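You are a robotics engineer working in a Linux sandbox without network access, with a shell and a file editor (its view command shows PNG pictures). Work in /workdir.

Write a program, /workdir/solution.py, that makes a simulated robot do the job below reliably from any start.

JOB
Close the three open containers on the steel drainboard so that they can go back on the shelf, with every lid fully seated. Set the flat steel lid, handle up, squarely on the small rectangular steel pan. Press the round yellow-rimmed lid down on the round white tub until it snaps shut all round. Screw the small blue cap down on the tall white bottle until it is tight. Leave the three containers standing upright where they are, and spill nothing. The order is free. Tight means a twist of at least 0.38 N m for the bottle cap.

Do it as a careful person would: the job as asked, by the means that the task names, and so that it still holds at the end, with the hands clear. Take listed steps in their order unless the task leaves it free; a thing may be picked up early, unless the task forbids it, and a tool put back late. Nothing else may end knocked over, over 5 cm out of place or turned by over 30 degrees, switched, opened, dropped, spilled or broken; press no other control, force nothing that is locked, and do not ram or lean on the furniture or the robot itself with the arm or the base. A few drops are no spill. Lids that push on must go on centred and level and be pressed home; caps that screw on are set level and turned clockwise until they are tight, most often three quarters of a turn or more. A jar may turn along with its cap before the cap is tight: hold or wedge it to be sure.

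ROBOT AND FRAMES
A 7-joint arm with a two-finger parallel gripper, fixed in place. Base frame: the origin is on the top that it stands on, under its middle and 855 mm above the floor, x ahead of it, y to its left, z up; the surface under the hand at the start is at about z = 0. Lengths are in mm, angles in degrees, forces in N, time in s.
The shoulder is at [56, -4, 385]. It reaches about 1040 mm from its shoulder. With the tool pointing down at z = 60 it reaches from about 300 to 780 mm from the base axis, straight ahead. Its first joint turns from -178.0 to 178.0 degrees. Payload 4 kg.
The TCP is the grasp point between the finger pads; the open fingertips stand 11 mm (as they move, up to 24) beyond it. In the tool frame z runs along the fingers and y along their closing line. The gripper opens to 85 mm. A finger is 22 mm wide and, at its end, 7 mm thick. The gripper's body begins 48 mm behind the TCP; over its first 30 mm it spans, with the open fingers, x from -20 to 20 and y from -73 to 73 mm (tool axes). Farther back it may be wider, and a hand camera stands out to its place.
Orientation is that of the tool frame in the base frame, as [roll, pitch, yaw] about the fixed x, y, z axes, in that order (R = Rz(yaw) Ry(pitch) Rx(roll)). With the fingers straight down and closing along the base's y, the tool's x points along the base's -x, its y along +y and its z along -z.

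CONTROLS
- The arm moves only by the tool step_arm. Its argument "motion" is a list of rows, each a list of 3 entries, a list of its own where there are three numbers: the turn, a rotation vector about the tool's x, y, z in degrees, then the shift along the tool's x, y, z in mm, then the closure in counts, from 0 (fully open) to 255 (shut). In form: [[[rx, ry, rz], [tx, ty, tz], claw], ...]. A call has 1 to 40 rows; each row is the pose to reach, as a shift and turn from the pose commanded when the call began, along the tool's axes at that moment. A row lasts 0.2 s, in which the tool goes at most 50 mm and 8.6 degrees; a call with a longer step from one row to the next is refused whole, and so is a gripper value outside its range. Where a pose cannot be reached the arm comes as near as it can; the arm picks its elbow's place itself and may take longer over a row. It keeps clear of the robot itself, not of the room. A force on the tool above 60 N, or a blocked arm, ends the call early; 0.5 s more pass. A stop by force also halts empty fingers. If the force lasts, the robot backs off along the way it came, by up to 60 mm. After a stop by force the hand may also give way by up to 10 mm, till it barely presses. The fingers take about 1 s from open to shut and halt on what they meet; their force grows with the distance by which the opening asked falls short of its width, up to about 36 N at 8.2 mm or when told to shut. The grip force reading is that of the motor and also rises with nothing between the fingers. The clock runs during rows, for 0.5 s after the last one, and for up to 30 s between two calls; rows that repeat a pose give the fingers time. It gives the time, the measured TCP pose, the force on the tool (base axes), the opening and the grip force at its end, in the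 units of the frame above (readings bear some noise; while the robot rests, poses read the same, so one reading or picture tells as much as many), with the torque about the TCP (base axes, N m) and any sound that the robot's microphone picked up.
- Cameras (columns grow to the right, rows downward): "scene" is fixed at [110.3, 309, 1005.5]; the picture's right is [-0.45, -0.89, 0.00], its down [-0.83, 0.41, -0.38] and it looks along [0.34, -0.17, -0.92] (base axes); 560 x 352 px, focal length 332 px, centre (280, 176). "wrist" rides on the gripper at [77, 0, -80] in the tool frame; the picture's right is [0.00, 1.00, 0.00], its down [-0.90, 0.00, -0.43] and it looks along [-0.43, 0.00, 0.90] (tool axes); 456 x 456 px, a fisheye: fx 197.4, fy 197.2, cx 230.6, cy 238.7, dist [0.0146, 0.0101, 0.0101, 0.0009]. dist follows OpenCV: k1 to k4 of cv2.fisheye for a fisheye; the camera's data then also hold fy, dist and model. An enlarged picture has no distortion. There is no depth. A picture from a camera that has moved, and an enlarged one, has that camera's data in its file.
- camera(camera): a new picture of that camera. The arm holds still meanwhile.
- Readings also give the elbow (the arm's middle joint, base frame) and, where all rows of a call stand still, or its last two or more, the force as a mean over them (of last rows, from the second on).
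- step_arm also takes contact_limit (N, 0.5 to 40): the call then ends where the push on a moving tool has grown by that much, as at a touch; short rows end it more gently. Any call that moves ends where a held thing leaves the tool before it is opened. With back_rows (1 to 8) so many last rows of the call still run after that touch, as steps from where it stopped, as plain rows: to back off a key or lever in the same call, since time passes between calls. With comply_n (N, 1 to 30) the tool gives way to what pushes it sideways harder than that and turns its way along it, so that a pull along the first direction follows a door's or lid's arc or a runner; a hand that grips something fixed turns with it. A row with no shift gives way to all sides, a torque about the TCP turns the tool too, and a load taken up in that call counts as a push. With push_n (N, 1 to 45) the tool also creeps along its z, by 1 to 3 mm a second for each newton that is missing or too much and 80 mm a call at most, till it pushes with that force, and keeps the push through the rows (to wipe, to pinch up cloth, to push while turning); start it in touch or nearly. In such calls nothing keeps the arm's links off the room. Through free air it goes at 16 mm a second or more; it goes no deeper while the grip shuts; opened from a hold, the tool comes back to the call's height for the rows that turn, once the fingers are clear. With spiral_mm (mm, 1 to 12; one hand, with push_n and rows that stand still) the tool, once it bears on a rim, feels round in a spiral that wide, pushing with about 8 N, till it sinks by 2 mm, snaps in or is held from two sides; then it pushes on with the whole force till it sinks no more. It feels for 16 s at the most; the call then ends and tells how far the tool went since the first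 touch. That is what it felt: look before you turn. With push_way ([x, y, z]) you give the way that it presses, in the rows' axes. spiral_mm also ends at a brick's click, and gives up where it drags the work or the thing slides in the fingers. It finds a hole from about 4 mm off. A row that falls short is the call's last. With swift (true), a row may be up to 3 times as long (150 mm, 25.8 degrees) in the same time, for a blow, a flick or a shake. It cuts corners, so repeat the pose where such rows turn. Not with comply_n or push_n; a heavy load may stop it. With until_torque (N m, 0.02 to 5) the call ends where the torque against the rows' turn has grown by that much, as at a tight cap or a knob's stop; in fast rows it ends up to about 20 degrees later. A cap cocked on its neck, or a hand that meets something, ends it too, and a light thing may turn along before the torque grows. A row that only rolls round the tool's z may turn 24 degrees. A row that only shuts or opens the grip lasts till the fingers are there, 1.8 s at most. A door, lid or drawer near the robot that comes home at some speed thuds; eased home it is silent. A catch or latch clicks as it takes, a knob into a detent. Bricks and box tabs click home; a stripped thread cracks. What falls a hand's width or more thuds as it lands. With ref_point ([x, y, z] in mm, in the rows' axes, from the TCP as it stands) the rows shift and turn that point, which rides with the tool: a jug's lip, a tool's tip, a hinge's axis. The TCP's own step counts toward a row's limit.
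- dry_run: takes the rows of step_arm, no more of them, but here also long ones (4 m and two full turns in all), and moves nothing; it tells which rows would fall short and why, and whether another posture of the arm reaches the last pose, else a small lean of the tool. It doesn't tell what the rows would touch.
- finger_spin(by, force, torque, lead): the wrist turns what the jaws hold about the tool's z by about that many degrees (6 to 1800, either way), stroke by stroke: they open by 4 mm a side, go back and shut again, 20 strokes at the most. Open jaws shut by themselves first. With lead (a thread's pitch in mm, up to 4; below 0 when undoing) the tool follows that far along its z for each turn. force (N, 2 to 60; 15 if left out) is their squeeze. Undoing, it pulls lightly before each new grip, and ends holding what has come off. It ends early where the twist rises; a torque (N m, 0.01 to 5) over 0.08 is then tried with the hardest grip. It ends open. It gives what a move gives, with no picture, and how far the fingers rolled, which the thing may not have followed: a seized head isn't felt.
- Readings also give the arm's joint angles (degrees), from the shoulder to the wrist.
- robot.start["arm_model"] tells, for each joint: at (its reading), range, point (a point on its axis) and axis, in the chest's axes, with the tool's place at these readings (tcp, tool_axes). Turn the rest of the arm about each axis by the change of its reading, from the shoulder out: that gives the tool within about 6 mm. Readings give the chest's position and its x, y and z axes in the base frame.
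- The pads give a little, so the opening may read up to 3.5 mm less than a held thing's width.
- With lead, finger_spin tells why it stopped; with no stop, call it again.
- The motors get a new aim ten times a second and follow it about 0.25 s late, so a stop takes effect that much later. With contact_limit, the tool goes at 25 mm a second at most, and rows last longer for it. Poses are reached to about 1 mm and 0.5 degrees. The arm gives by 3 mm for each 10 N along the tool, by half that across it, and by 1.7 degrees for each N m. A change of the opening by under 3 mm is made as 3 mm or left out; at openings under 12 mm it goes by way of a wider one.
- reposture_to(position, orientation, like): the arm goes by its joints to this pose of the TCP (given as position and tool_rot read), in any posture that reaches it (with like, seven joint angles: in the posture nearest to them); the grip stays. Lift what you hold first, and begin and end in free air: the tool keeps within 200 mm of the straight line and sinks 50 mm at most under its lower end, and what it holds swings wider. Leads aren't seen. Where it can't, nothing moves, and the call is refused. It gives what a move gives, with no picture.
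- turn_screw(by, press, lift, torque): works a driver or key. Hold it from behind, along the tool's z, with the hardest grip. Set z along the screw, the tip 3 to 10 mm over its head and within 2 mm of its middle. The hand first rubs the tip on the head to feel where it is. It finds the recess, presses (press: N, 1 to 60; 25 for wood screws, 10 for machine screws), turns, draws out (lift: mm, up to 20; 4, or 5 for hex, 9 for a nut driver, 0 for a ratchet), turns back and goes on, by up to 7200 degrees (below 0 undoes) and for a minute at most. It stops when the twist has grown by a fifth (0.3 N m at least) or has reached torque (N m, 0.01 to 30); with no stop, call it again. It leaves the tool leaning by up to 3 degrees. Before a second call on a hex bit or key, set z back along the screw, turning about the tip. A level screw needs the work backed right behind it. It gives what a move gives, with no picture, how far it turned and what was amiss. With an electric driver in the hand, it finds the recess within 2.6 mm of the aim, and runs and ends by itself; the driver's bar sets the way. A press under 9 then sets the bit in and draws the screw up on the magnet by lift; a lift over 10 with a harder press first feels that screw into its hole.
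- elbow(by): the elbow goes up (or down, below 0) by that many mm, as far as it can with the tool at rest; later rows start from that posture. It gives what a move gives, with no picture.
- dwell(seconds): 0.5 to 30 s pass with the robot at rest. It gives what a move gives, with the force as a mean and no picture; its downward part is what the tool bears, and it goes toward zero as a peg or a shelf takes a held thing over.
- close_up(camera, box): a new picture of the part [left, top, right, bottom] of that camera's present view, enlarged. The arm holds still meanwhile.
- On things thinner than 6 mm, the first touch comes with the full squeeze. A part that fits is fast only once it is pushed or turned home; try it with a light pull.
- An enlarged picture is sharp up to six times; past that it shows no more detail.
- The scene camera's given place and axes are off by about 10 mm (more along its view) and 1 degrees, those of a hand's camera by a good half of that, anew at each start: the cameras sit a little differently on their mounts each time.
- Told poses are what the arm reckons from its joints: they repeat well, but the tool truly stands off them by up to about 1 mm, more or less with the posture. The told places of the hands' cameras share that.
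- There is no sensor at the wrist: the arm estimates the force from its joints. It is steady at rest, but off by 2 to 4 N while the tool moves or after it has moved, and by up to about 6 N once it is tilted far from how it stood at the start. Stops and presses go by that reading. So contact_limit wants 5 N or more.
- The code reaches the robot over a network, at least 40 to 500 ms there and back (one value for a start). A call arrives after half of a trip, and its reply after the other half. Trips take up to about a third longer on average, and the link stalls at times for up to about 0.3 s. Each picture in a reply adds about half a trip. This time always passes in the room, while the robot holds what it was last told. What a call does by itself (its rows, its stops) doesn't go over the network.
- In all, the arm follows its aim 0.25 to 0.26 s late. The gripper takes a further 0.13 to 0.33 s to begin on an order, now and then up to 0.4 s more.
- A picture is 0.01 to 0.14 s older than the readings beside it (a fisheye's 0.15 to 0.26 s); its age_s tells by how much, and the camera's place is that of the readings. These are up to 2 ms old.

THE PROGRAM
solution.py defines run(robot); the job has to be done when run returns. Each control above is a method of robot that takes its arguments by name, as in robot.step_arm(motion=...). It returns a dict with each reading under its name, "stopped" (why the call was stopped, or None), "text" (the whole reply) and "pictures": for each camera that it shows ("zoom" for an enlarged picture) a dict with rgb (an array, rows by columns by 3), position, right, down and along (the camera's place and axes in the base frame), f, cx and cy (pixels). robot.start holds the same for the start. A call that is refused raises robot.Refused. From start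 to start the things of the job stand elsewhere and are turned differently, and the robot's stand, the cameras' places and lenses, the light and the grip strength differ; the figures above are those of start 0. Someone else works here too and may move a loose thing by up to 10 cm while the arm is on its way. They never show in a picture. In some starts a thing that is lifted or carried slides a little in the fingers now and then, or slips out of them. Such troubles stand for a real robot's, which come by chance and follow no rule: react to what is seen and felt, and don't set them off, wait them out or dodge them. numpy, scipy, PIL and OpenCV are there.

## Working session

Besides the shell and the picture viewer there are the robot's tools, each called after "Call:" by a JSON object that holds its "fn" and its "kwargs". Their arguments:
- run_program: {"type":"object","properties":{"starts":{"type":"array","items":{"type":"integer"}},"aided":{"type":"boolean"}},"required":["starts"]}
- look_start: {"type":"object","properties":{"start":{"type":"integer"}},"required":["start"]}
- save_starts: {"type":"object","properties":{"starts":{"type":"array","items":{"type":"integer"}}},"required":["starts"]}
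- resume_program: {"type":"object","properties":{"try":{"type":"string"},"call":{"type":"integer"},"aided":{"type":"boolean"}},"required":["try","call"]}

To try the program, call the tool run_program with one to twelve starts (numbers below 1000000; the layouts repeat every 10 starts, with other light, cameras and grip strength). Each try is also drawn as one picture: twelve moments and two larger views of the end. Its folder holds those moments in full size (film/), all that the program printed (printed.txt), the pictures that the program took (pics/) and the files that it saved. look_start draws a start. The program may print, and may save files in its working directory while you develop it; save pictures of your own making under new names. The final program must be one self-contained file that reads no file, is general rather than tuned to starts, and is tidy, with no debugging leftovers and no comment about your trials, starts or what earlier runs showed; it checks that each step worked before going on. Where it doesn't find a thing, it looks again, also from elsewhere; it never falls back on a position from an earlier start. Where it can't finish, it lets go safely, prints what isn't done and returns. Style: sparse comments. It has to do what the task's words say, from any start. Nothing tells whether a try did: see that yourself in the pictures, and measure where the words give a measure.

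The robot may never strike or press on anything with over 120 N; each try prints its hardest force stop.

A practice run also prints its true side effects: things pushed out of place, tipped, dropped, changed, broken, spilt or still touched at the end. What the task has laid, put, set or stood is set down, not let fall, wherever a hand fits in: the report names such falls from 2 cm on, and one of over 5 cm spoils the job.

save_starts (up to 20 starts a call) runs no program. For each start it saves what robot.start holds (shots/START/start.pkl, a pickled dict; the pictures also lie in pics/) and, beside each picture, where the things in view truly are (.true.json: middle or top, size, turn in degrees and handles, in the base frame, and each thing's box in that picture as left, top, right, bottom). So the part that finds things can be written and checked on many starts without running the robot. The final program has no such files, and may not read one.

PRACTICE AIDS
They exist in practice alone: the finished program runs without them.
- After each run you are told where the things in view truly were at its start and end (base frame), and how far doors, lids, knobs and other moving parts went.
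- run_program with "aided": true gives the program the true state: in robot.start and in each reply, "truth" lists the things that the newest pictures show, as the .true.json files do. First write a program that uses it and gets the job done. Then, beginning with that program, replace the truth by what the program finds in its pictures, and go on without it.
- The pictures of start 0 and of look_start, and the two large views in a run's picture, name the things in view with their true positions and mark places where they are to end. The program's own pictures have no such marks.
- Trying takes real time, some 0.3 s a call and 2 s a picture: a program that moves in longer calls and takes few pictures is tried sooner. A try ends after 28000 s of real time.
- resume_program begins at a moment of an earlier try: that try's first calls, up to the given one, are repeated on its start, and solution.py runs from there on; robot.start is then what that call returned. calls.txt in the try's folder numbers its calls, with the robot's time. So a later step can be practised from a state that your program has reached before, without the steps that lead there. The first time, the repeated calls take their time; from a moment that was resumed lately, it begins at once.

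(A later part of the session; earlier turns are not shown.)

```bash
cd /workdir && ls && cat src/80_jobs.py
```

```text
dev
pics
runs
shots
solution.py
src
start0
# Heights of the TCP (mm) and the width between the pads at each grip.
CAP_GRIP, CAP_WIDTH = 25.0, 44.5
HANDLE_GRIP, HANDLE_WIDTH = 31.0, 7.6
RIM_GRIP, RIM_WIDTH = 5.5, 9.2
FINGERTIP = 24.4
LID_AHEAD = 58.4          # from the TCP to the middle of the pinched lid, at the least
LID_INSIDE = 16.0         # from the basin's edge to the middle of the lid, ready for the pinch
DRAG_SHARE = 0.9          # how far the lid follows the fingertips that drag it
LAY_TILT, LAY_HEIGHT, LAY_BEYOND = 11.0, 110.5, 7.0
LID_TOUCH = 136.4         # height of the TCP with the shut fingers on the tub's lid
SIDE_STIFFNESS, ROLL_STIFFNESS = 2.5, 0.5     # of the arm, N/mm and N m/degree
CAP_SET, CAP_DOWN = 226.0, 241.0      # the cap's underside when set on, and its top when screwed down
CAP_STROKE = 8.4
PRESS_FORCE, LEAST_PRESS = 53.0, 42.0     # each newton holds the bottle by about 0.01 N m
# How far a held thing may shift (mm) and tilt (degrees) along and about the tool's axes.
LID_PLAY, CAP_PLAY = np.array([12, 2, 12, 45, 0, 1]), np.array([10, 1, 12, 0, 0, 0])
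PLATE_BALLS = np.array([(x, y, 33, 35) for x in (-58, 0, 58) for y in (-52, 0, 52)], float)


def cap_grip(place, foot, upright, lean, back=0.0):
    """The pose that holds the cap with its underside at that height, or lies so far back from it."""
    tool = upright @ turn("y", lean)
    return at(place, foot + 9 + abs(lean) / 10) - (CAP_GRIP - 9 + back) * tool[:, 2], tool


def cap_press(top, yaw, above):
    """The pose, with the hand nearly level, that lays both fingertips on the rim of the cap's top."""
    tool = downward(yaw) @ turn("y", 82)
    return top + above * UP - tool @ (-11, 0, 23), tool


class Worker:
    """Does the three jobs. Each can be begun again wherever it broke off."""

    def __init__(self, robot):
        self.things = make_things()
        self.lid, self.cap, self.tub, self.pan, self.plate, self.bottle = self.things
        self.space = Space(self.things)
        self.arm = Arm(robot, self.space)
        self.eyes = Eyes(robot, self.arm)
        self.scout = Scout(self.arm, self.eyes, self.bottle)
        self.held, self.way_in, self.grasp, self.cap_down = None, None, None, False
        self.setbacks = (Trouble, ValueError, robot.Refused)

    def attempt(self, job):
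        for _ in range(6):
            try:
                self.clear_hand()
                if not self.space.charted:
                    self.scout.take_stock(self.lid)
                job()
                return True
            except self.setbacks as trouble:
                print(f"Trouble: {trouble}")
                with suppress(*self.setbacks):
                    self.clear_hand()
                self.space.charted = False
        return False

    def grip(self, thing, width, balls, way_in):
        arm = self.arm
        arm.move(opening=0, hold=2)
        if abs(arm.width - width) > 3:
            arm.move(opening=width + 20, hold=2)
            raise self.scout.lost(thing)
        self.held, self.way_in = (thing, width), way_in
        thing.taken_for = {self.lid: self.tub, self.cap: self.bottle, self.plate: self.pan}[thing]
        base, axis = (thing.summit, -UP) if thing.upside_down else (at(thing.pose, thing.foot), UP)
        self.grasp = (base - arm.position) @ arm.rotation, axis @ arm.rotation
        arm.load, arm.level_axis = np.array(balls, float), self.grasp[1]
        self.space.things.remove(thing)

    def check_grip(self):
        thing, width = self.held
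        if abs(self.arm.width - width) > 3:
            raise Trouble(f"the {thing.name} has slipped out")

    def aim(self, place, axis, play):
        """The pose that has the held thing's base and axis there, by how it now sits in the fingers."""
        self.check_grip()
        base, own = self.eyes.in_hand(self.held[0], *self.grasp, play)
        tool = swing(self.arm.rotation @ own, axis) @ self.arm.rotation
        return place - tool @ base, tool

    def hand_over(self, position):
        """The held thing was let go with the TCP at this position; it lies on its container if it was over that."""
        arm, thing = self.arm, self.held[0]
        container, thing.on = thing.taken_for, None
        if apart(position + arm.rotation @ self.grasp[0], container.pose) < container.radius:
            thing.on, thing.pose = container, container.pose
        self.held, arm.load, arm.level_axis = None, NO_LOAD, None
        self.space.things = list(self.things)

    def clear_hand(self):
        """Sets a held thing back where it was taken, and withdraws."""
        arm = self.arm
        if self.held and abs(arm.width - self.held[1]) < 3:
            arm.rise(arm.position[2] + 40)
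            arm.travel([self.way_in])
            for place, tool in self.way_in[1:]:
                if arm.move(place, tool, contact_limit=8):
                    arm.move(opening=self.held[1] + 8, hold=2)      # so that what hangs askew can settle
                    arm.move(place, tool, contact_limit=8)
        if self.held:
            arm.move(opening=self.held[1] + 20, hold=2)
            self.hand_over(arm.position)
        if arm.position[2] < 290:
            arm.move(arm.position - 45 * arm.rotation[:, 2], step=8)
            arm.rise(290)

    # The tub

    def close_tub(self):
        if not self.lid.on:
            self.scout.find(self.tub)
            self.slide_lid_over_edge()
            self.pinch_lid()
            self.lay_lid()
        self.press_lid()

    def pinch_paths(self, middle):
        """Ways to take the overhanging lid as deeply as the basin's wall allows, and what each lacks in depth."""
        inside, paths, lacks = self.space.to_room(at(middle, 0))[1], [], []
        for slant in range(-40, 41, 10):
            (square, askew, _), yaw = np.abs(heading(slant)), self.space.room[2] + 90 + slant
            ahead = max(LID_AHEAD, FINGERTIP + (inside + 5 + 11 * askew) / square)
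            grip = at(middle, RIM_GRIP) - ahead * heading(yaw)
            back = grip - 45 * heading(yaw)
            places = (at(back, 170), back, grip, at(grip, 170))
            paths += [[(place, sideways(yaw, side)) for place in places] for side in (1, -1)]
            lacks += [ahead - LID_AHEAD] * 2
        return paths, np.array(lacks)

    def place_at_edge(self):
        """Where the lid should overhang the basin: near, with a free way there and room for the pinch."""
        lid, space = self.lid, self.space
        x = space.to_room(lid.summit)[0]
        places = [space.to_base((spot, LID_INSIDE, 0)) for spot in (x, *range(-440, -199, 40))]
        paths, bias = [], []
        for place in places:
            pinches, lacks = self.pinch_paths(place)
            gaps = post_gaps(np.linspace(lid.summit, place, 12), space.posts([lid])).min(1) - lid.radius
            paths += pinches
            bias += list(3 * lacks + apart(place, lid.pose) / 12 + 10 * max(0, min(gaps[0], 12) - gaps.min()))
        return places[self.arm.plan(paths, np.array(bias), [lid], 40)[0] * len(places) // len(paths)]

    def slide_lid_over_edge(self):
        """The lid is too wide for the jaws and too flat to get under, so it is slid till it overhangs."""
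        arm, lid, level = self.arm, self.lid, self.lid.top + FINGERTIP
        goal = self.place_at_edge()
        arm.move(opening=0)

        def paths():
            return [path + [(at(goal, z), path[0][1]) for z in (level, 60)] for path in descents(lid, (level,))]

        for _ in range(8):
            path = self.scout.approach(lid, paths, skip=[lid])
            along, inside, _ = self.space.to_room(at(lid.pose, 0)) - self.space.to_room(goal)
            if -6 < inside < 3.5 and abs(along) < 20:
                lid.upside_down = self.eyes.shows_underside(lid)
                return
            way, left = heading(bearing(goal - lid.pose)), apart(goal, lid.pose)
            stroke = min(left / DRAG_SHARE + 2, left + LID_INSIDE - 8, 150)
            arm.go(*path[1])
            arm.feel_to(at(lid.pose - (8 + stroke / 10) * way, level + 12))
            self.scout.confirm(lid)
            if not arm.touch(FINGERTIP + 1):
                raise Trouble("the fingers missed the yellow lid")
            arm.move(arm.position - 3 * UP, step=2)
            arm.move(arm.position + stroke * way, step=8)
            arm.move(arm.position + 20 * UP, step=5)
            arm.rise(150)
            lid.pose = lid.pose + DRAG_SHARE * stroke * way
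        raise Trouble("the yellow lid does not slide to the edge")

    def pinch_lid(self):
        arm, lid = self.arm, self.lid
        arm.move(opening=40)
        paths, lacks = self.pinch_paths(lid.pose)
        path = paths[arm.travel(paths, bias=3 * lacks, skip=[lid])]
        self.scout.confirm(lid, 10)
        arm.feel_to(path[1][0])
        arm.feel_to(path[2][0], step=6)
        self.grip(lid, RIM_WIDTH, [(0, 0, LID_AHEAD, 60)], path[:1:-1])
        arm.feel_to(at(arm.position, 15))
        arm.feel_to(at(arm.position + 45 * heading(self.space.room[2] + 90), 55))
        arm.go(at(arm.position, 150), step=15)
        self.check_grip()

    def lay_lid(self):
        """The far side of the lid is hooked over the rim; the near side drops on as the fingers draw back."""
        arm, tub = self.arm, self.tub
        side = np.sign(self.grasp[1][1])
        for _ in range(3):
            paths = []
            for yaw in ALL_ROUND:
                tool, back = sideways(yaw, side, LAY_TILT - 3), -45 * heading(yaw)
                low = at(tub.pose, LAY_HEIGHT + 18) - LID_AHEAD * heading(yaw)
                paths.append([(place, tool) for place in (at(low, 230), low, low + back, at(low + back, 200))])
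            yaw = ALL_ROUND[arm.travel(paths, skip=[tub], opening=16)]
            self.check_grip()
            with suppress(Trouble):
                self.scout.confirm(tub, 10)
                break
            self.scout.find(tub)
        else:
            raise Trouble("the tub is not to be seen under the lid")
        axis = turn("z", yaw) @ turn("y", LAY_TILT) @ UP
        for above in (45, 17):
            place, tool = self.aim(at(tub.pose + LAY_BEYOND * heading(yaw), LAY_HEIGHT), axis, LID_PLAY)
            arm.feel_to(place + above * UP, rotation=tool)
        arm.move(place, step=2, contact_limit=6)
        arm.move(arm.position - (LAY_BEYOND + 2) * heading(yaw), step=1.5)
        self.check_grip()
        arm.move(opening=16, hold=3)
        arm.heard_snap = False
        arm.move(arm.position - 49 * arm.rotation[:, 2], step=50, hold=2)      # briskly, or the tub is dragged along
        arm.move(opening=0)
        if arm.width > RIM_WIDTH / 2:
            raise Trouble("the yellow lid stays between the fingers")
        self.hand_over(place)
        self.lid.upside_down = False
        arm.rise(200)

    def press_lid(self):
        """Feels whether the lid lies level, rubs it towards its high side if not, and presses it home."""
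        arm, lid = self.arm, self.lid
        ring = 42 * np.array([heading(angle) for angle in (0, 120, 240)])
        arm.move(opening=0)

        def paths():
            return [path + [(path[-1][0] + size * spot, path[-1][1]) for spot in ring]
                    for size in (1, 0.5) for path in descents(lid, (LID_TOUCH,), ALL_ROUND[::2])]

        for rub in range(7, 19, 2):
            path = self.scout.approach(lid, paths, np.repeat((0, 60), len(paths()) // 2), skip=[lid, self.tub])
            middle, *spots = (place for place, _ in path[2:])
            arm.go(*path[1])
            arm.go(middle + 30 * UP)
            slope = np.array([self.feel_lid(spot) for spot in spots]) @ ring / 63
            print("slope", slope)  # dev
            if np.linalg.norm(slope) > 1:
                way = heading(bearing(slope))
                self.feel_lid(middle - 20 * way)
                arm.move(arm.position + 14 * way, step=2, push_n=rub)
            elif self.press_all_round(middle, spots):
                return
            arm.move(arm.position + 40 * UP, step=10)
        raise Trouble("the yellow lid does not snap shut")

    def feel_lid(self, spot):
        """Sets the fingertips on the tub's lid at this spot and gives their height."""
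        arm = self.arm
        arm.rise(LID_TOUCH + 14)
        arm.feel_to(at(spot, LID_TOUCH + 12))
        if not arm.touch(LID_TOUCH - 10):
            raise Trouble("the fingers missed the yellow lid")
        return arm.position[2]

    def press_all_round(self, middle, spots):
        """Tells whether the lid has snapped and lies equally low all round."""
        arm, heights = self.arm, []
        self.feel_lid(middle)
        light = arm.force
        arm.move(hold=9, push_n=36)
        stroke = at(arm.force - light, 0) / SIDE_STIFFNESS - 14 * UP      # a slanting push would tip the tub
        arm.move(arm.position - stroke, step=3)
        for spot in spots:
            self.feel_lid(spot)
            p0 = arm.position  # dev
            arm.move(arm.position + stroke, step=3, hold=2)
            print("  press", p0, stroke, arm.position - p0, arm.force)  # dev
            heights.append(arm.position[2])
            arm.move(arm.position - stroke, step=3)
        print("tub", arm.heard_snap, np.round(heights, 1) - FINGERTIP)  # dev
        arm.rise(LID_TOUCH + 14)
        return arm.heard_snap and np.ptp(heights) < 1.5

    # The pan

    def close_pan(self):
        arm, plate, pan = self.arm, self.plate, self.pan
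        if not plate.on:
            self.scout.find(pan)
        self.take_plate()
        self.lift_plate()
        path = self.scout.approach(pan, self.ways_to_pan, strictness=0.5, wary=False, skip=[pan], opening=30)
        self.check_grip()
        if abs(self.eyes.roll_in_hand(plate)) > 12:
            raise Trouble("the steel lid hangs askew")
        arm.go(*path[1], step=20)
        self.set_plate(*path[2])
        self.scout.find(plate)
        print("plate", plate.pose - pan.pose)  # dev
        if apart(plate.pose, pan.pose) > 2.5 or abs(wrap(plate.pose[2] - pan.pose[2], 180)) > 2:
            raise Trouble("the steel lid does not sit squarely")

    def ways_to_pan(self):
        """The held lid hides what is under it, so these paths begin beside the pan."""
        pan, paths, hover = self.pan, [], self.pan.seat + HANDLE_GRIP + 32
        for distance in (160, 200, 300):
            for yaw in pan.pose[2] + ALL_ROUND:
                place, tool = overlook(pan, yaw, distance, 0.4 * distance - 20)
                square = downward(yaw - wrap(yaw - pan.pose[2], 180))
                paths.append([(place, tool)] + [(at(pan.pose, z), square) for z in (place[2], hover)])
        return paths

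    def take_plate(self):
        arm, plate = self.arm, self.plate
        height = plate.foot + HANDLE_GRIP
        arm.move(opening=40)

        def paths():
            return descents(plate, (height + 30, height), plate.pose[2] + np.array([0, 180]))

        path = self.scout.approach(plate, paths, skip=[plate, plate.on])
        arm.go(*path[1])
        arm.feel_to(path[2][0])
        self.scout.confirm(plate)
        arm.feel_to(path[3][0])
        self.grip(plate, HANDLE_WIDTH, PLATE_BALLS, path[1:])

    def lift_plate(self):
        """Draws the lid out from under what may overhang it before it goes up."""
        arm, space = self.arm, self.space
        rim = np.array([(point.real, point.imag, 20) for point in self.plate.fine[0].points]) @ arm.rotation.T
        shifts = np.array([size * heading(angle) for size in (0, 15, 30, 45) for angle in ALL_ROUND])
        points = arm.position + rim + shifts[:, None]
        gaps = np.dstack([box_gaps(points, STAND[None]), box_gaps(space.to_room(points), FURNITURE),
                          post_gaps(points, space.posts())]).min(1)
        shift = shifts[np.argmin((np.maximum(12 - gaps, 0) ** 2).sum(1) + np.linalg.norm(shifts, axis=1))]
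        arm.feel_to(arm.position + 10 * UP)
        arm.feel_to(arm.position + shift + 5 * UP)
        arm.go(arm.position + 95 * UP, step=15)
        self.check_grip()

    def set_plate(self, place, tool):
        arm = self.arm
        arm.feel_to(place, rotation=tool)
        if not arm.touch(self.pan.seat + HANDLE_GRIP - 10):
            raise Trouble("the steel lid does not meet the pan")
        self.check_grip()
        arm.move(opening=40, hold=2)
        self.hand_over(arm.position)
        arm.rise(180)

    # The bottle

    def close_bottle(self):
        if not self.cap.on:
            self.scout.find(self.bottle)
            self.set_cap(self.take_cap())
        if not self.cap_down:
            self.run_cap_down()
        self.tighten_cap()

    def take_cap(self):
        """Grips the cap, leaning away from a close neighbour if need be; gives the lean."""
        arm, cap, leans = self.arm, self.cap, (0, 25, -25)

        def paths():
            return [[(place, tool)] + [cap_grip(cap.pose, 0, tool, lean, back) for back in (place[2] - 25, 30, 0)]
                    for lean in leans for (place, tool), _ in descents(cap, ())]

        arm.move(opening=65)
        path = self.scout.approach(cap, paths, np.repeat(np.abs(leans), len(paths()) // 3), skip=[cap])
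        arm.go(*path[1])
        arm.feel_to(path[2][0])
        self.scout.confirm(cap)
        arm.feel_to(path[3][0])
        self.grip(cap, CAP_WIDTH, [(0, 0, 16, 24)], path[1:])
        arm.feel_to(path[2][0])
        arm.go(*path[1], step=15)
        self.check_grip()
        return round(np.degrees(np.arcsin(path[3][1][2, 0])))

    def set_cap(self, lean):
        """Lets go only once the cap has sunk over the neck."""
        arm, bottle = self.arm, self.bottle

        def paths():
            return [[(place, tool)] + [cap_grip(bottle.pose, z, tool, lean) for z in (bottle.top + 20, CAP_SET)]
                    for (place, tool), _ in descents(bottle, ())]

        for aside in (0, 0, 3, -3):
            path = self.scout.approach(bottle, paths, skip=[bottle], opening=60)
            arm.go(*path[1], step=20)
            place, tool = self.aim(at(bottle.pose + aside * path[0][1][:, 0], CAP_SET), UP, CAP_PLAY)
            arm.go(place + 20 * UP, tool, step=15)
            met = arm.touch(place[2] - 6)
            self.check_grip()
            print("set", met, arm.position - place)  # dev
            if met and arm.position[2] < place[2] + 4:
                arm.move(opening=60, hold=2)
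                self.hand_over(arm.position)
                arm.move(arm.position + 35 * UP, step=8)
                return
            arm.go(place + 45 * UP, step=8)
        raise Trouble("the blue cap does not go onto the neck")

    def run_cap_down(self):
        """Turns the cap by its wall till it is on its seat."""
        arm, cap, stroke = self.arm, self.cap, 128
        height = cap.foot + CAP_GRIP - 2
        arm.move(opening=60)

        def paths():
            return [path + [(path[-1][0], path[-1][1] @ turn("z", stroke * share)) for share in (0.5, 1)]
                    for path in descents(cap, (height + 30, height))]

        path = self.scout.approach(cap, paths, skip=[cap, self.bottle])
        arm.go(*path[1])
        arm.go(*path[2], step=15)
        self.scout.confirm(cap)
        place, tool = path[3]
        arm.feel_to(place)
        for _ in range(2):
            arm.move(rotation=tool, twist=20)
            arm.move(opening=0, hold=2)
            if abs(arm.width - CAP_WIDTH) > 2:
                arm.move(opening=60, hold=2)
                raise Trouble("the blue cap is not level on the neck")
            arm.move(hold=4, push_n=12)
            arm.move(rotation=arm.rotation @ turn("z", stroke), push_n=12, twist=20)
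            print("stroke", arm.position - place, arm.torque, arm.width)  # dev
            arm.move(hold=4, push_n=1)
            arm.move(opening=60)
        arm.move(arm.position + 35 * UP, step=8)
        cap.pose, self.cap_down = at(arm.position, 0), True

    def tighten_cap(self):
        """The bottle is held by pressing it down on the board, through the fingertips that turn the cap."""
        arm, cap = self.arm, self.cap
        arm.move(opening=35)
        self.scout.find(cap)
        top = at(cap.pose, CAP_DOWN)
        stations = ((0, 60), (0, 12), (0, 0), (5 * CAP_STROKE, 0), (5 * CAP_STROKE, 60))
        paths = [[cap_press(top, yaw - turned, above) for turned, above in stations] for yaw in ALL_ROUND]
        path = paths[arm.travel(paths, skip=[cap, self.bottle], push=PRESS_FORCE)]
        self.scout.confirm(cap)
        arm.feel_to(path[1][0])
        self.press_and_turn(top, path[2][0][2])

    def press_and_turn(self, top, level):
        """Feels that the cap is down, then turns it till the bottle or the fingertips slip under the push."""
        arm, firm_strokes = self.arm, 0
        free = np.r_[arm.force, arm.torque]
        self.cap_down = arm.touch(level - 6) and arm.position[2] < level + 2.2
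        if self.cap_down:
            upright, pivot = arm.rotation[2], (top - arm.position) @ arm.rotation
            spin = Rotation.from_rotvec(-CAP_STROKE * upright, degrees=True).as_matrix()
            for _ in range(5):
                if abs(arm.width - arm.opening) > 3:      # a finger has folded; it springs back when relieved
                    self.bear_down(0, free, upright)
                if self.bear_down(PRESS_FORCE, free, upright) > LEAST_PRESS:
                    arm.move(rotation=arm.rotation @ spin, twist=CAP_STROKE + 0.1, hold=0, ref_point=pivot.tolist())
                    firm_strokes += arm.force[2] - free[2] > LEAST_PRESS
                    print("swung", arm.force - free[:3], round((arm.torque - free[3:]) @ arm.rotation[:, 2], 2), arm.width, arm.stopped)  # dev
                if firm_strokes == 4:
                    break
            self.bear_down(0, free, upright)
        arm.move(arm.position + 60 * UP, step=8)
        if firm_strokes < 2:
            raise Trouble("the blue cap is not tight")

    def bear_down(self, force, free, upright):
        """Pushes straight down with that force, as far as the wrist can, on both fingers alike; gives the push."""
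        arm = self.arm
        for _ in range(8):
            push, uneven = arm.force - free[:3], (arm.torque - free[3:]) @ arm.rotation[:, 2]
            missing = force - max(arm.force[2], push[2])
            if abs(missing) < 3 and np.hypot(*push[:2]) < 3 and abs(uneven) < 0.15:
                break
            shift = at(push / SIDE_STIFFNESS, 0) - np.clip(missing / 2.3, -6, 10) * arm.rotation @ upright
            arm.move(arm.position + shift, arm.rotation @ turn("z", uneven / ROLL_STIFFNESS), step=3)
            print("  push", arm.force - free[:3], round((arm.torque - free[3:]) @ arm.rotation[:, 2], 2), arm.position, arm.width)  # dev
            if abs(missing) > 3 and abs(arm.force[2] - free[2] - push[2]) < min(abs(missing) / 5, 3):
                break
        return arm.force[2] - free[2]


def run(robot):
    worker = Worker(robot)
    jobs = {"the tub": worker.close_tub, "the pan": worker.close_pan, "the bottle": worker.close_bottle}
    undone = [name for name, job in jobs.items() if not worker.attempt(job)]
    with suppress(*worker.setbacks):
        worker.clear_hand()
    print(f"Not closed: {', '.join(undone)}." if undone else "All three containers are closed.")
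```

```bash
cd /workdir && cat src/50_arm.py && cat dev/build.sh && cat dev/g.sh
```

```text
NO_LOAD = np.zeros((0, 4))
WRIST_TORQUE = 12.5


def between(start, end, share):
    """Poses (positions, rotations) part of the way from start to end."""
    twist = Rotation.from_matrix(np.swapaxes(start[1], -1, -2) @ end[1]).as_rotvec()
    return start[0] + (end[0] - start[0]) * share, start[1] @ Rotation.from_rotvec(twist * share).as_matrix()


def steps(start, end, step, twist):
    angle = np.degrees(Rotation.from_matrix(np.swapaxes(start[1], -1, -2) @ end[1]).magnitude())
    return max(1, int(np.ceil(max(np.max(np.linalg.norm(end[0] - start[0], axis=-1)) / step, np.max(angle) / twist))))


class Arm:
    """Moves the hand and keeps the newest readings."""

    def __init__(self, robot, space):
        self.robot, self.space = robot, space
        self.kinematics = Kinematics(robot.start)
        self.random = np.random.default_rng(0)
        self.opening, self.heard_snap = 85.0, False
        self.load, self.level_axis = NO_LOAD, None
        self.read(robot.start)

    def read(self, reply):
        self.position = np.array(reply["position"], float)
        self.rotation = turn("xyz", reply["tool_rot"])
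        self.joints = np.array(reply["joint angles"], float)
        self.force = np.array(reply.get("mean force", reply["wrist_force"]), float)
        self.torque, self.width = np.array(reply["wrist_torque"], float), reply["width"]
        self.stopped = reply.get("stopped")
        self.heard_snap |= any(line.startswith("heard") and "snap" in line for line in reply["text"].splitlines())

    def move(self, position=None, rotation=None, opening=None, step=35.0, twist=8.0, hold=1, **options):
        """Goes straight to the pose; tells whether it was stopped on the way."""
        if opening is not None:
            self.opening = opening
        claw = int(round(255 * (1 - self.opening / 85)))
        goal = (self.position if position is None else position, self.rotation if rotation is None else rotation)
        for _ in range(8):
            here = (self.position, self.rotation)
            count = steps(here, goal, step, twist)
            rows = []
            for k in ([*range(1, count + 1)] + [count] * hold)[:40]:
                place, frame = between(here, goal, k / count)
                rows.append([Rotation.from_matrix(here[1].T @ frame).as_rotvec(degrees=True).tolist(),
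                             ((place - here[0]) @ here[1]).tolist(), claw])
            self.read(self.robot.step_arm(motion=rows, **options))
            if "left the tool" in str(self.stopped) and not len(self.load):
                continue
            if self.stopped or count <= 40:
                return bool(self.stopped)
        raise Trouble("the arm does not get to its aim")

    def go(self, position=None, rotation=None, opening=None, **options):
        """A move through free air that has to arrive."""
        for _ in range(3):
            if self.move(position, rotation, opening, **options):
                raise Trouble(f"the arm was stopped: {self.stopped}")
            miss = 0 if position is None else np.linalg.norm(self.position - position)
            if miss < 0.6:
                break
        if miss > 3:
            raise Trouble("the arm did not reach its aim")

    def feel_to(self, position, **options):
        """Goes slowly to a place close to things."""
        self.go(position, contact_limit=10, **options)

    def touch(self, lowest):
        """Goes down till the hand meets something; tells whether it did."""
        start = self.position[2]
        for _ in range(2):
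            met = self.move(at(self.position, lowest), step=1.0, contact_limit=5)
            if self.position[2] < start - 6:      # an earlier stop may come from the joints' friction
                break
        return met

    def rise(self, height):
        if self.position[2] < height - 5:
            self.move(at(self.position, height))

    def crowding(self, joints, hand, skip=()):
        """A cost for being near to things, and the least clearance."""
        centres, radii, tool = self.kinematics.balls(joints, hand)
        gaps = self.space.gaps(centres, radii, skip)
        cost = (np.maximum(WANTED_GAP - gaps, 0) ** 2).sum(1) / 100 + self.space.trespass(centres, radii, skip) / 25
        if self.level_axis is not None:
            cost += 60 * (1 - tool[:, 2] @ self.level_axis)
        return cost, gaps.min(1)

    def plan(self, paths, bias=0.0, skip=(), opening=None, push=0.0):
        """Picks the best of some paths (lists of poses), and a posture to begin it in and push down with."""
        kinematics, tries = self.kinematics, max(24, 900 // len(paths))
        hand = hand_balls(self.opening if opening is None else opening)
        which = np.repeat(np.arange(len(paths)), tries)
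        spread = np.resize([0] + [25, 60, 90] * (tries // 3), tries)[np.arange(len(which)) % tries, None]
        joints = np.clip(self.joints + spread * self.random.normal(size=(len(which), 7)), *kinematics.limits.T)
        legs = [tuple(np.array([path[k][part] for path in paths]) for part in (0, 1)) for k in range(len(paths[0]))]
        joints, usable = kinematics.inverse(joints, legs[0][0][which], legs[0][1][which], 30)
        first, worst = joints, np.zeros(len(which))
        cost = np.abs(joints - self.joints).sum(1) / 40 + (np.zeros(len(paths)) + bias)[which]
        for start, end in zip(legs[:1] + legs, legs):
            count = steps(start, end, 30, 15)
            shape = (np.vstack([hand, self.load]), ()) if start is end else (hand, skip)
            for k in range(1, count + 1):
                which, joints, first, cost, worst = (a[usable] for a in (which, joints, first, cost, worst))
                if not len(which):
                    raise NoRoom("no room for the arm")
                positions, rotations = between(start, end, k / count)
                moved, usable = kinematics.inverse(joints, positions[which], rotations[which], 3)
                crowding, gap = self.crowding(moved, *shape)
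                leeway = kinematics.leeway(moved)
                strain = np.maximum(push * kinematics.wrist_lever(moved) - WRIST_TORQUE, 0) if push else 0
                worst = np.maximum(worst, crowding + np.maximum(25 - leeway, 0) ** 2 / 15 + 12 * strain)
                cost += np.abs(moved - joints).sum(1) / 80
                usable &= (gap > -2) & (leeway > 3)
                joints = moved
        if not usable.any():
            raise NoRoom("no room for the arm")
        best = np.argmin(np.where(usable, cost + worst, np.inf))
        return which[best], first[best]

    def route(self, goal):
        """Postures that lead clear of everything to the goal."""
        hand = np.vstack([hand_balls(self.opening), self.load])

        def along(knots, step):
            legs = np.diff(knots, axis=1)
            shares = np.linspace(0, 1, int(np.abs(legs).max() / step) + 3)
            postures = knots[:, :3, None] + legs[:, :, None] * shares[:, None]
            crowding, gap = (a.reshape(len(knots), 3, -1) for a in self.crowding(postures.reshape(-1, 7), hand))
            cost = (np.linalg.norm(legs, axis=2) * (1 + crowding.mean(2) / 4)).sum(1)
            return cost, crowding.max((1, 2)), gap.min((1, 2))

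        allowed = min(12, self.crowding(np.array([self.joints, goal]), hand)[1].min() - 3)
        best = mean = self.joints + (goal - self.joints) * np.array([[1 / 3], [2 / 3]])
        spread = np.full((2, 7), 3 + np.abs(goal - self.joints).max() / 5)
        for attempt in range(32):
            vias = np.clip(mean + spread * self.random.normal(size=(60, 2, 7)), *self.kinematics.limits.T)
            vias[0] = best
            knots = np.concatenate([np.tile(self.joints, (60, 1, 1)), vias, np.tile(goal, (60, 1, 1))], 1)
            cost, _, gap = along(knots, 9)
            order = np.argsort(cost + (gap < allowed) * (300 - 5 * gap))
            best, mean, spread = vias[order[0]], vias[order[:8]].mean(0), vias[order[:8]].std(0) + 2
            _, worst, gap = along(knots[order[:1]], 1.5)
            if gap[0] >= allowed and (attempt >= 6 or worst[0] < 1):
                return knots[order[0]]
            if attempt % 8 == 7:
                spread += 30
        raise NoRoom("no free way for the arm")

    def travel(self, paths, **options):
        """Goes to the first pose of the best path and returns that path's index."""
        for _ in range(4):
            index, goal = self.plan(paths, **options)
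            knots, hops = self.route(goal), []
            if np.abs(np.diff(knots, 2, axis=0)).max() < 1e-6:
                knots = knots[[0, -1]]
            for start, end in zip(knots, knots[1:]):
                hops += list(np.linspace(start, end, int(np.abs(end - start).max() / 35) + 2)[1:])
            if all(self.reposture(joints) for joints in hops):
                self.go(*paths[index][0])
                return index
        raise NoRoom("the arm does not take the planned posture")

    def reposture(self, joints):
        """Tells whether the arm came near to these joint angles."""
        position, rotation = (part[0] for part in self.kinematics.forward(joints[None])[:2])
        angles = Rotation.from_matrix(rotation).as_euler("xyz", degrees=True)
        try:
            self.read(self.robot.reposture_to(position=position.tolist(), orientation=angles.tolist(),
                                              like=joints.tolist()))
        except self.robot.Refused:
            self.move(position, rotation)
        if self.stopped:
            raise Trouble(f"the arm was stopped: {self.stopped}")
        return np.abs(self.joints - joints).max() < 20
#!/bin/bash
# dev/build.sh [aided]
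cd /workdir
if [ "$1" = aided ]; then cat src/*.py dev/wrap.py > solution.py; else cat src/*.py | grep -v '# dev$' > solution.py; fi
python -c "import ast;ast.parse(open('solution.py').read())" && wc -l solution.py
#!/bin/bash
# dev/g.sh RUN PATTERN : grep the traces of a run
for d in $(ls -d runs/$1_start* | sort -t t -k3 -n); do grep -E "$2" $d/trace.txt | cut -c1-${3:-170} | sed "s/^/${d##*start}: /"; done
```

```bash
cd /workdir && cat src/70_scout.py && cat src/45_things.py
```

```text
# Place of the hand (room frame), yaw and lean for each view of the board.
SURVEY = [((-340, 520, 400), -20, 25), ((-340, 290, 400), 0, 25), ((-340, 60, 400), 20, 25),
          ((-260, 130, 330), 90, 0), ((-240, 370, 320), 90, 0), ((-260, 590, 320), 90, 0)]
# Change of yaw, sideways shift and least distance for each view of the calibration.
CALIBRATION = [(0, 0, 400), (0, 0, 220), (0, 130, 220), (120, -130, 220), (120, 0, 220), (240, 0, 220), (200, 0, 400)]
CAMERA_OUT, CAMERA_BACK = 77.0, 80.0


def overlook(thing, yaw, distance, beyond=0.0, across=0.0):
    """The pose that has the hand camera at that distance above the thing, or somewhat aside of it."""
    return thing.summit + turn("z", yaw) @ (CAMERA_OUT + beyond, across, distance - CAMERA_BACK), downward(yaw)


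def descents(thing, heights, yaws=ALL_ROUND):
    """Paths that begin with a view of the thing and come down on it through these heights."""
    views = [overlook(thing, yaw, distance) for distance in thing.ranges for yaw in yaws]
    return [[(place, tool)] + [(at(thing.pose, z), tool) for z in (place[2], *heights)] for place, tool in views]


class Scout:
    """Carries the hand camera about and keeps the poses of the things true."""

    def __init__(self, arm, eyes, bottle):
        self.arm, self.eyes, self.space, self.bottle = arm, eyes, arm.space, bottle
        self.views, self.misses, self.calibrated = [], [], False

    def take_stock(self, lid):
        """Makes sure of every thing from close by. The arm stays high till it has seen the bottle."""
        space, self.views = self.space, []
        if not self.calibrated:
            self.eyes.find_room(self.look_round())
            self.survey()
            self.eyes.find_room(self.views)
            self.search(space.things)
        self.secure(self.bottle)
        space.charted = True
        others = [thing for thing in space.things if self.bottle not in (thing, thing.on)]
        if not self.calibrated:
            self.calibrate(lid)
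            self.search(others)
        for thing in sorted(others, key=lambda thing: -thing.top):
            if not thing.on:
                with suppress(Trouble):
                    self.secure(thing)

    def secure(self, thing):
        """Finds the thing, or the lid that covers it; searches the board if it is missing."""
        for _ in range(5):
            if self.space.uppermost(thing).missing:
                self.search([self.space.uppermost(thing)])
            try:
                return self.find(self.space.uppermost(thing))
            except NoRoom:
                self.lost(self.space.uppermost(thing))
            except Trouble as trouble:
                print(f"Trouble: {trouble}")
        raise Trouble(f"the {thing.name} is not to be found")

    def look_round(self):
        """Views from the scene camera, and from the hand as it rolls round on the spot."""
        arm, views = self.arm, [self.eyes.look("scene")]
        for roll in sorted((-120, 0, 120), key=lambda roll: abs(roll - arm.joints[6])):
            arm.reposture(np.r_[arm.joints[:6], roll])
            views.append(self.eyes.look())
        return views

    def survey(self):
        """Takes views of the whole board."""
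        space, yaws = self.space, np.arange(-45, 46, 15)
        self.arm.rise(330)
        for place, yaw, lean in SURVEY:
            tools = [downward(space.room[2] + yaw + more) @ turn("y", -lean) for more in yaws]
            with suppress(Trouble):
                self.arm.travel([[(space.to_base(place), tool)] for tool in tools], bias=np.abs(yaws) / 4)
                self.views.append(self.eyes.look())
        if len(self.views) < 3:
            raise Trouble("too few views of the board")

    def search(self, things):
        """Looks for these things all over the board, but less where they were missed."""
        if not self.views:
            self.survey()
        for thing in things:
            thing.pose = None
        for thing in things:
            angles, found = np.arange(0, 180, 6) if thing.square else (0.0,), {}
            for support in {None, thing.taken_for}:
                thing.on = support
                found[support] = match(self.views, thing.raised(thing.rough), self.space.to_base(BOARD_MIDDLE),
                                       BOARD_REACH, 5, angles, self.likelihood(thing, self.views, self.misses))
            thing.on = max(found, key=lambda support: found[support][1])
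            thing.pose, thing.missing = found[thing.on][0], False

    def likelihood(self, thing, views=(), misses=()):
        def bonus(places):
            score = -2.0 * ~self.space.vacant(places, thing)
            score -= sum(0.25 * (np.abs(places - complex(*pose[:2])) < 40) for who, pose in misses if who is thing)
            if views and thing.body:
                score += pale_body(views, thing.body, places)
            if views and thing.fine[0].tone is yellowness:
                size = cells_across(2.4 * thing.radius, places)
                score += 4 * cv2.blur(tinted(views, places, thing.foot + thing.top, yellowness, 0.8), (size, size))
            return score
        return bonus

    def calibrate(self, lid):
        """Finds how the hand camera sits, from views all round the yellow lid."""
        yaw, views, edges = None, [], []
        for more, across, nearest in CALIBRATION:
            yaws = ALL_ROUND if yaw is None else yaw + more + np.arange(-30, 31, 15)
            distances = np.arange(nearest, 401, 60)
            with suppress(NoRoom):
                paths = [[overlook(lid, a, distance, across=across)] for distance in distances for a in yaws]
                index = self.arm.travel(paths, bias=np.repeat(distances, len(yaws)) / 15)
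                yaw = yaws[index] if yaw is None else yaw
                views.append(self.eyes.close_up(lid.summit, 100))
                gauge(views[-1], LID_RINGS, lid.pose, 40)
                pose, score = match(views[-1:], LID_RINGS, lid.pose, 40, 2)
                if score < lid.least_score:
                    raise self.lost(lid)
                lid.pose = pose
                edges += [(views[-1], outline, trace(views[-1], outline, pose, 5)) for outline in LID_RINGS]

        def misfit(guess):
            misses = [offsets_from(outline, (*guess[6:], 0), view.mount(guess[:6]).cast(pixels, outline.z))
                      for view, outline, pixels in edges]
            return np.r_[np.concatenate(misses), guess[:3] / 2, guess[3:6] * 5]

        result = least_squares(misfit, np.r_[np.zeros(6), lid.pose[:2]], loss="soft_l1")
        if len(views) < 5 or np.abs(result.fun[:-6]).mean() > 0.6:
            raise Trouble("the views of the yellow lid do not agree")
        self.eyes.error = result.x[:6]
        self.eyes.refine_room([view.mount(self.eyes.error) for view in self.views])
        self.eyes.refine_edge(self.views)
        self.calibrated = True

    def sight(self, thing, reach, strictness=1.0):
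        """The thing's pose as seen from where the hand is, if it is within reach of the known one."""
        view = self.eyes.look() if reach > 40 else self.eyes.close_up(thing.summit, thing.span + 20)
        angles = (0.0,)
        if thing.square:
            near = np.arange(-9, 9.1, 1.5)
            angles = thing.pose[2] + (np.arange(-90, 90, 3) if reach > 40 else np.r_[near, near + 90])
        outlines = thing.raised(thing.fine)
        if not self.calibrated:
            gauge(view, outlines, thing.pose, reach)
        pose, score = match([view], outlines, thing.pose, reach, 1.5 + reach // 100, angles, self.likelihood(thing))
        pose, share = fit(view, outlines, pose)
        sureness = min(score / thing.least_score, share / (0.45 if reach > 40 else 0.65))
        return pose * (1, 1, thing.square) if sureness > strictness * (0.75 if thing.on else 1) else None

    def approach(self, thing, make_paths, bias=0.0, strictness=1.0, wary=True, **options):
        """Goes to the start of the best path, looks at the thing from there and gives the path for its true pose."""
        missed, wary = [], wary and self.bottle not in (thing, thing.on)
        for _ in range(6):
            paths = make_paths()
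            starts = np.array([path[0][0] for path in paths])
            shunned = sum(np.linalg.norm(starts - place, axis=1) < 90 for place in missed)
            index = self.arm.travel(paths, bias=bias + starts[:, 2] / 20 + 40 * shunned, **options)
            pose = self.sight(thing, 30, strictness)
            seen = pose is not None
            pose = pose if seen else self.sight(thing, 115, 0.7 * strictness)
            if pose is None:
                missed.append(starts[index])
                if len(missed) == 2:
                    break
                continue
            agrees = apart(pose, thing.pose) < 14 and abs(pose[2] - thing.pose[2]) < 12
            steady = agrees and seen
            if agrees and not seen:
                strictness *= 0.87
            if thing.on and apart(pose, thing.pose) > 30:
                thing.on.pose = pose
            thing.pose = pose
            if steady and wary and self.bottle_strayed(paths[index]):
                wary = False
                self.find(self.bottle)
            elif steady:
                return make_paths()[index]
        raise self.lost(thing)

    def lost(self, thing):
        """Notes that the thing has to be searched for elsewhere."""
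        self.misses.append((thing, thing.pose))
        thing.missing = True
        return Trouble(f"the {thing.name} is not where it was seen")

    def find(self, thing):
        self.approach(thing, lambda: [path[:1] for path in descents(thing, ())])

    def bottle_strayed(self, path):
        """Whether the bottle, which tips at a touch, seems to have been moved close to this path."""
        bottle, hand = self.bottle, hand_balls(self.arm.opening)
        gaps = [post_gaps(place + hand[:, :3] @ tool.T, [(*bottle.pose[:2], bottle.radius + MAY_STRAY, bottle.top)])
                - hand[:, 3:] for place, tool in path]
        if len(path) == 1 or np.min(gaps) > 0:
            return False
        views = [self.eyes.look()]
        there, around = (match(views, bottle.rough, bottle.pose, reach, 4, bonus=self.likelihood(bottle, views))[1]
                         for reach in (16, 108))
        return around > there + 0.15

    def confirm(self, thing, within=6.0):
        """A last look from close by."""
        pose = self.sight(thing, 12, 0.4)
        if pose is None or apart(pose, thing.pose) > within:
            raise Trouble(f"the {thing.name} is no longer in its place")


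LID_RINGS = [circle(58.2, 9.5, tone=yellowness), circle(48.2, 9.5, 1, tone=yellowness)]


@dataclass(eq=False)
class Thing:
    """A loose thing, with its looks from afar (rough) and from straight above (fine).

    Bulk (cylinders that hold it) and body (its white wall) are pairs of radius and height.
    """

    name: str
    radius: float
    top: float
    bulk: list
    rough: list
    fine: list
    least_score: float
    ranges: tuple
    body: tuple = ()
    square: bool = False
    seat: float = 0.0
    pose: np.ndarray = None
    on: object = None
    taken_for: object = None
    missing: bool = False
    upside_down: bool = False

    @property
    def foot(self):
        return self.on.seat if self.on else 0.0

    @property
    def summit(self):
        return at(self.pose, self.foot + self.top)

    @property
    def span(self):
        return max(np.abs(outline.points).max() for outline in self.fine)

    def raised(self, outlines):
        return [replace(outline, z=outline.z + self.foot) for outline in outlines]


def make_things():
    """The things in the order in which they are looked for: the plainest to see come first."""
    lid = Thing("yellow lid", 59, 9.5, [(59, 10)], LID_RINGS[:1], LID_RINGS[:1], 0.35, (220, 280, 360))
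    cap = Thing("blue cap", 22.5, 18, [(23, 18)], [circle(22.5, 12, tone=blueness)],
                [circle(22.2, 18, tone=blueness)], 0.35, (190, 250, 350))
    tub = Thing("tub", 55, 107, [(60, 112)], [circle(55, 107)], [circle(55.2, 107, signed=False)], 0.38,
                (210, 270, 330), body=((55, 105), (54, 90), (53, 70), (51, 40), (49, 15)), seat=101.5)
    rim = oblong((88, 81), 65, 20, signed=False)
    pan = Thing("pan", 81, 65, [(112, 68)], [rim, oblong((76.5, 69.5), 65, 14, signed=False)],
                [rim, oblong((77.5, 70.5), 65, 16, 1)], 0.3, (260, 320, 380), square=True, seat=65)
    plate = Thing("steel lid", 80, 3.5, [(40, 36)],
                  [oblong((87, 80), 3.5), lines([(-30 + 5j, 30 + 5j), (30 - 5j, -30 - 5j)], 28, weight=0.5)],
                  [oblong((87, 80), 3.5, signed=False)], 0.28, (240, 300, 360), square=True)
    bottle = Thing("bottle", 40, 238, [(42, 205), (24, 242)], [circle(17, 238), circle(40, 170)],
                   [circle(16, 214, 1), circle(40, 172)], 0.38, (140, 170, 210), seat=224.5,
                   body=((17, 222), (29, 195), (40, 170), (40, 140), (40, 110), (40, 80), (40, 50), (40, 20)))
    return lid, cap, tub, pan, plate, bottle
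```

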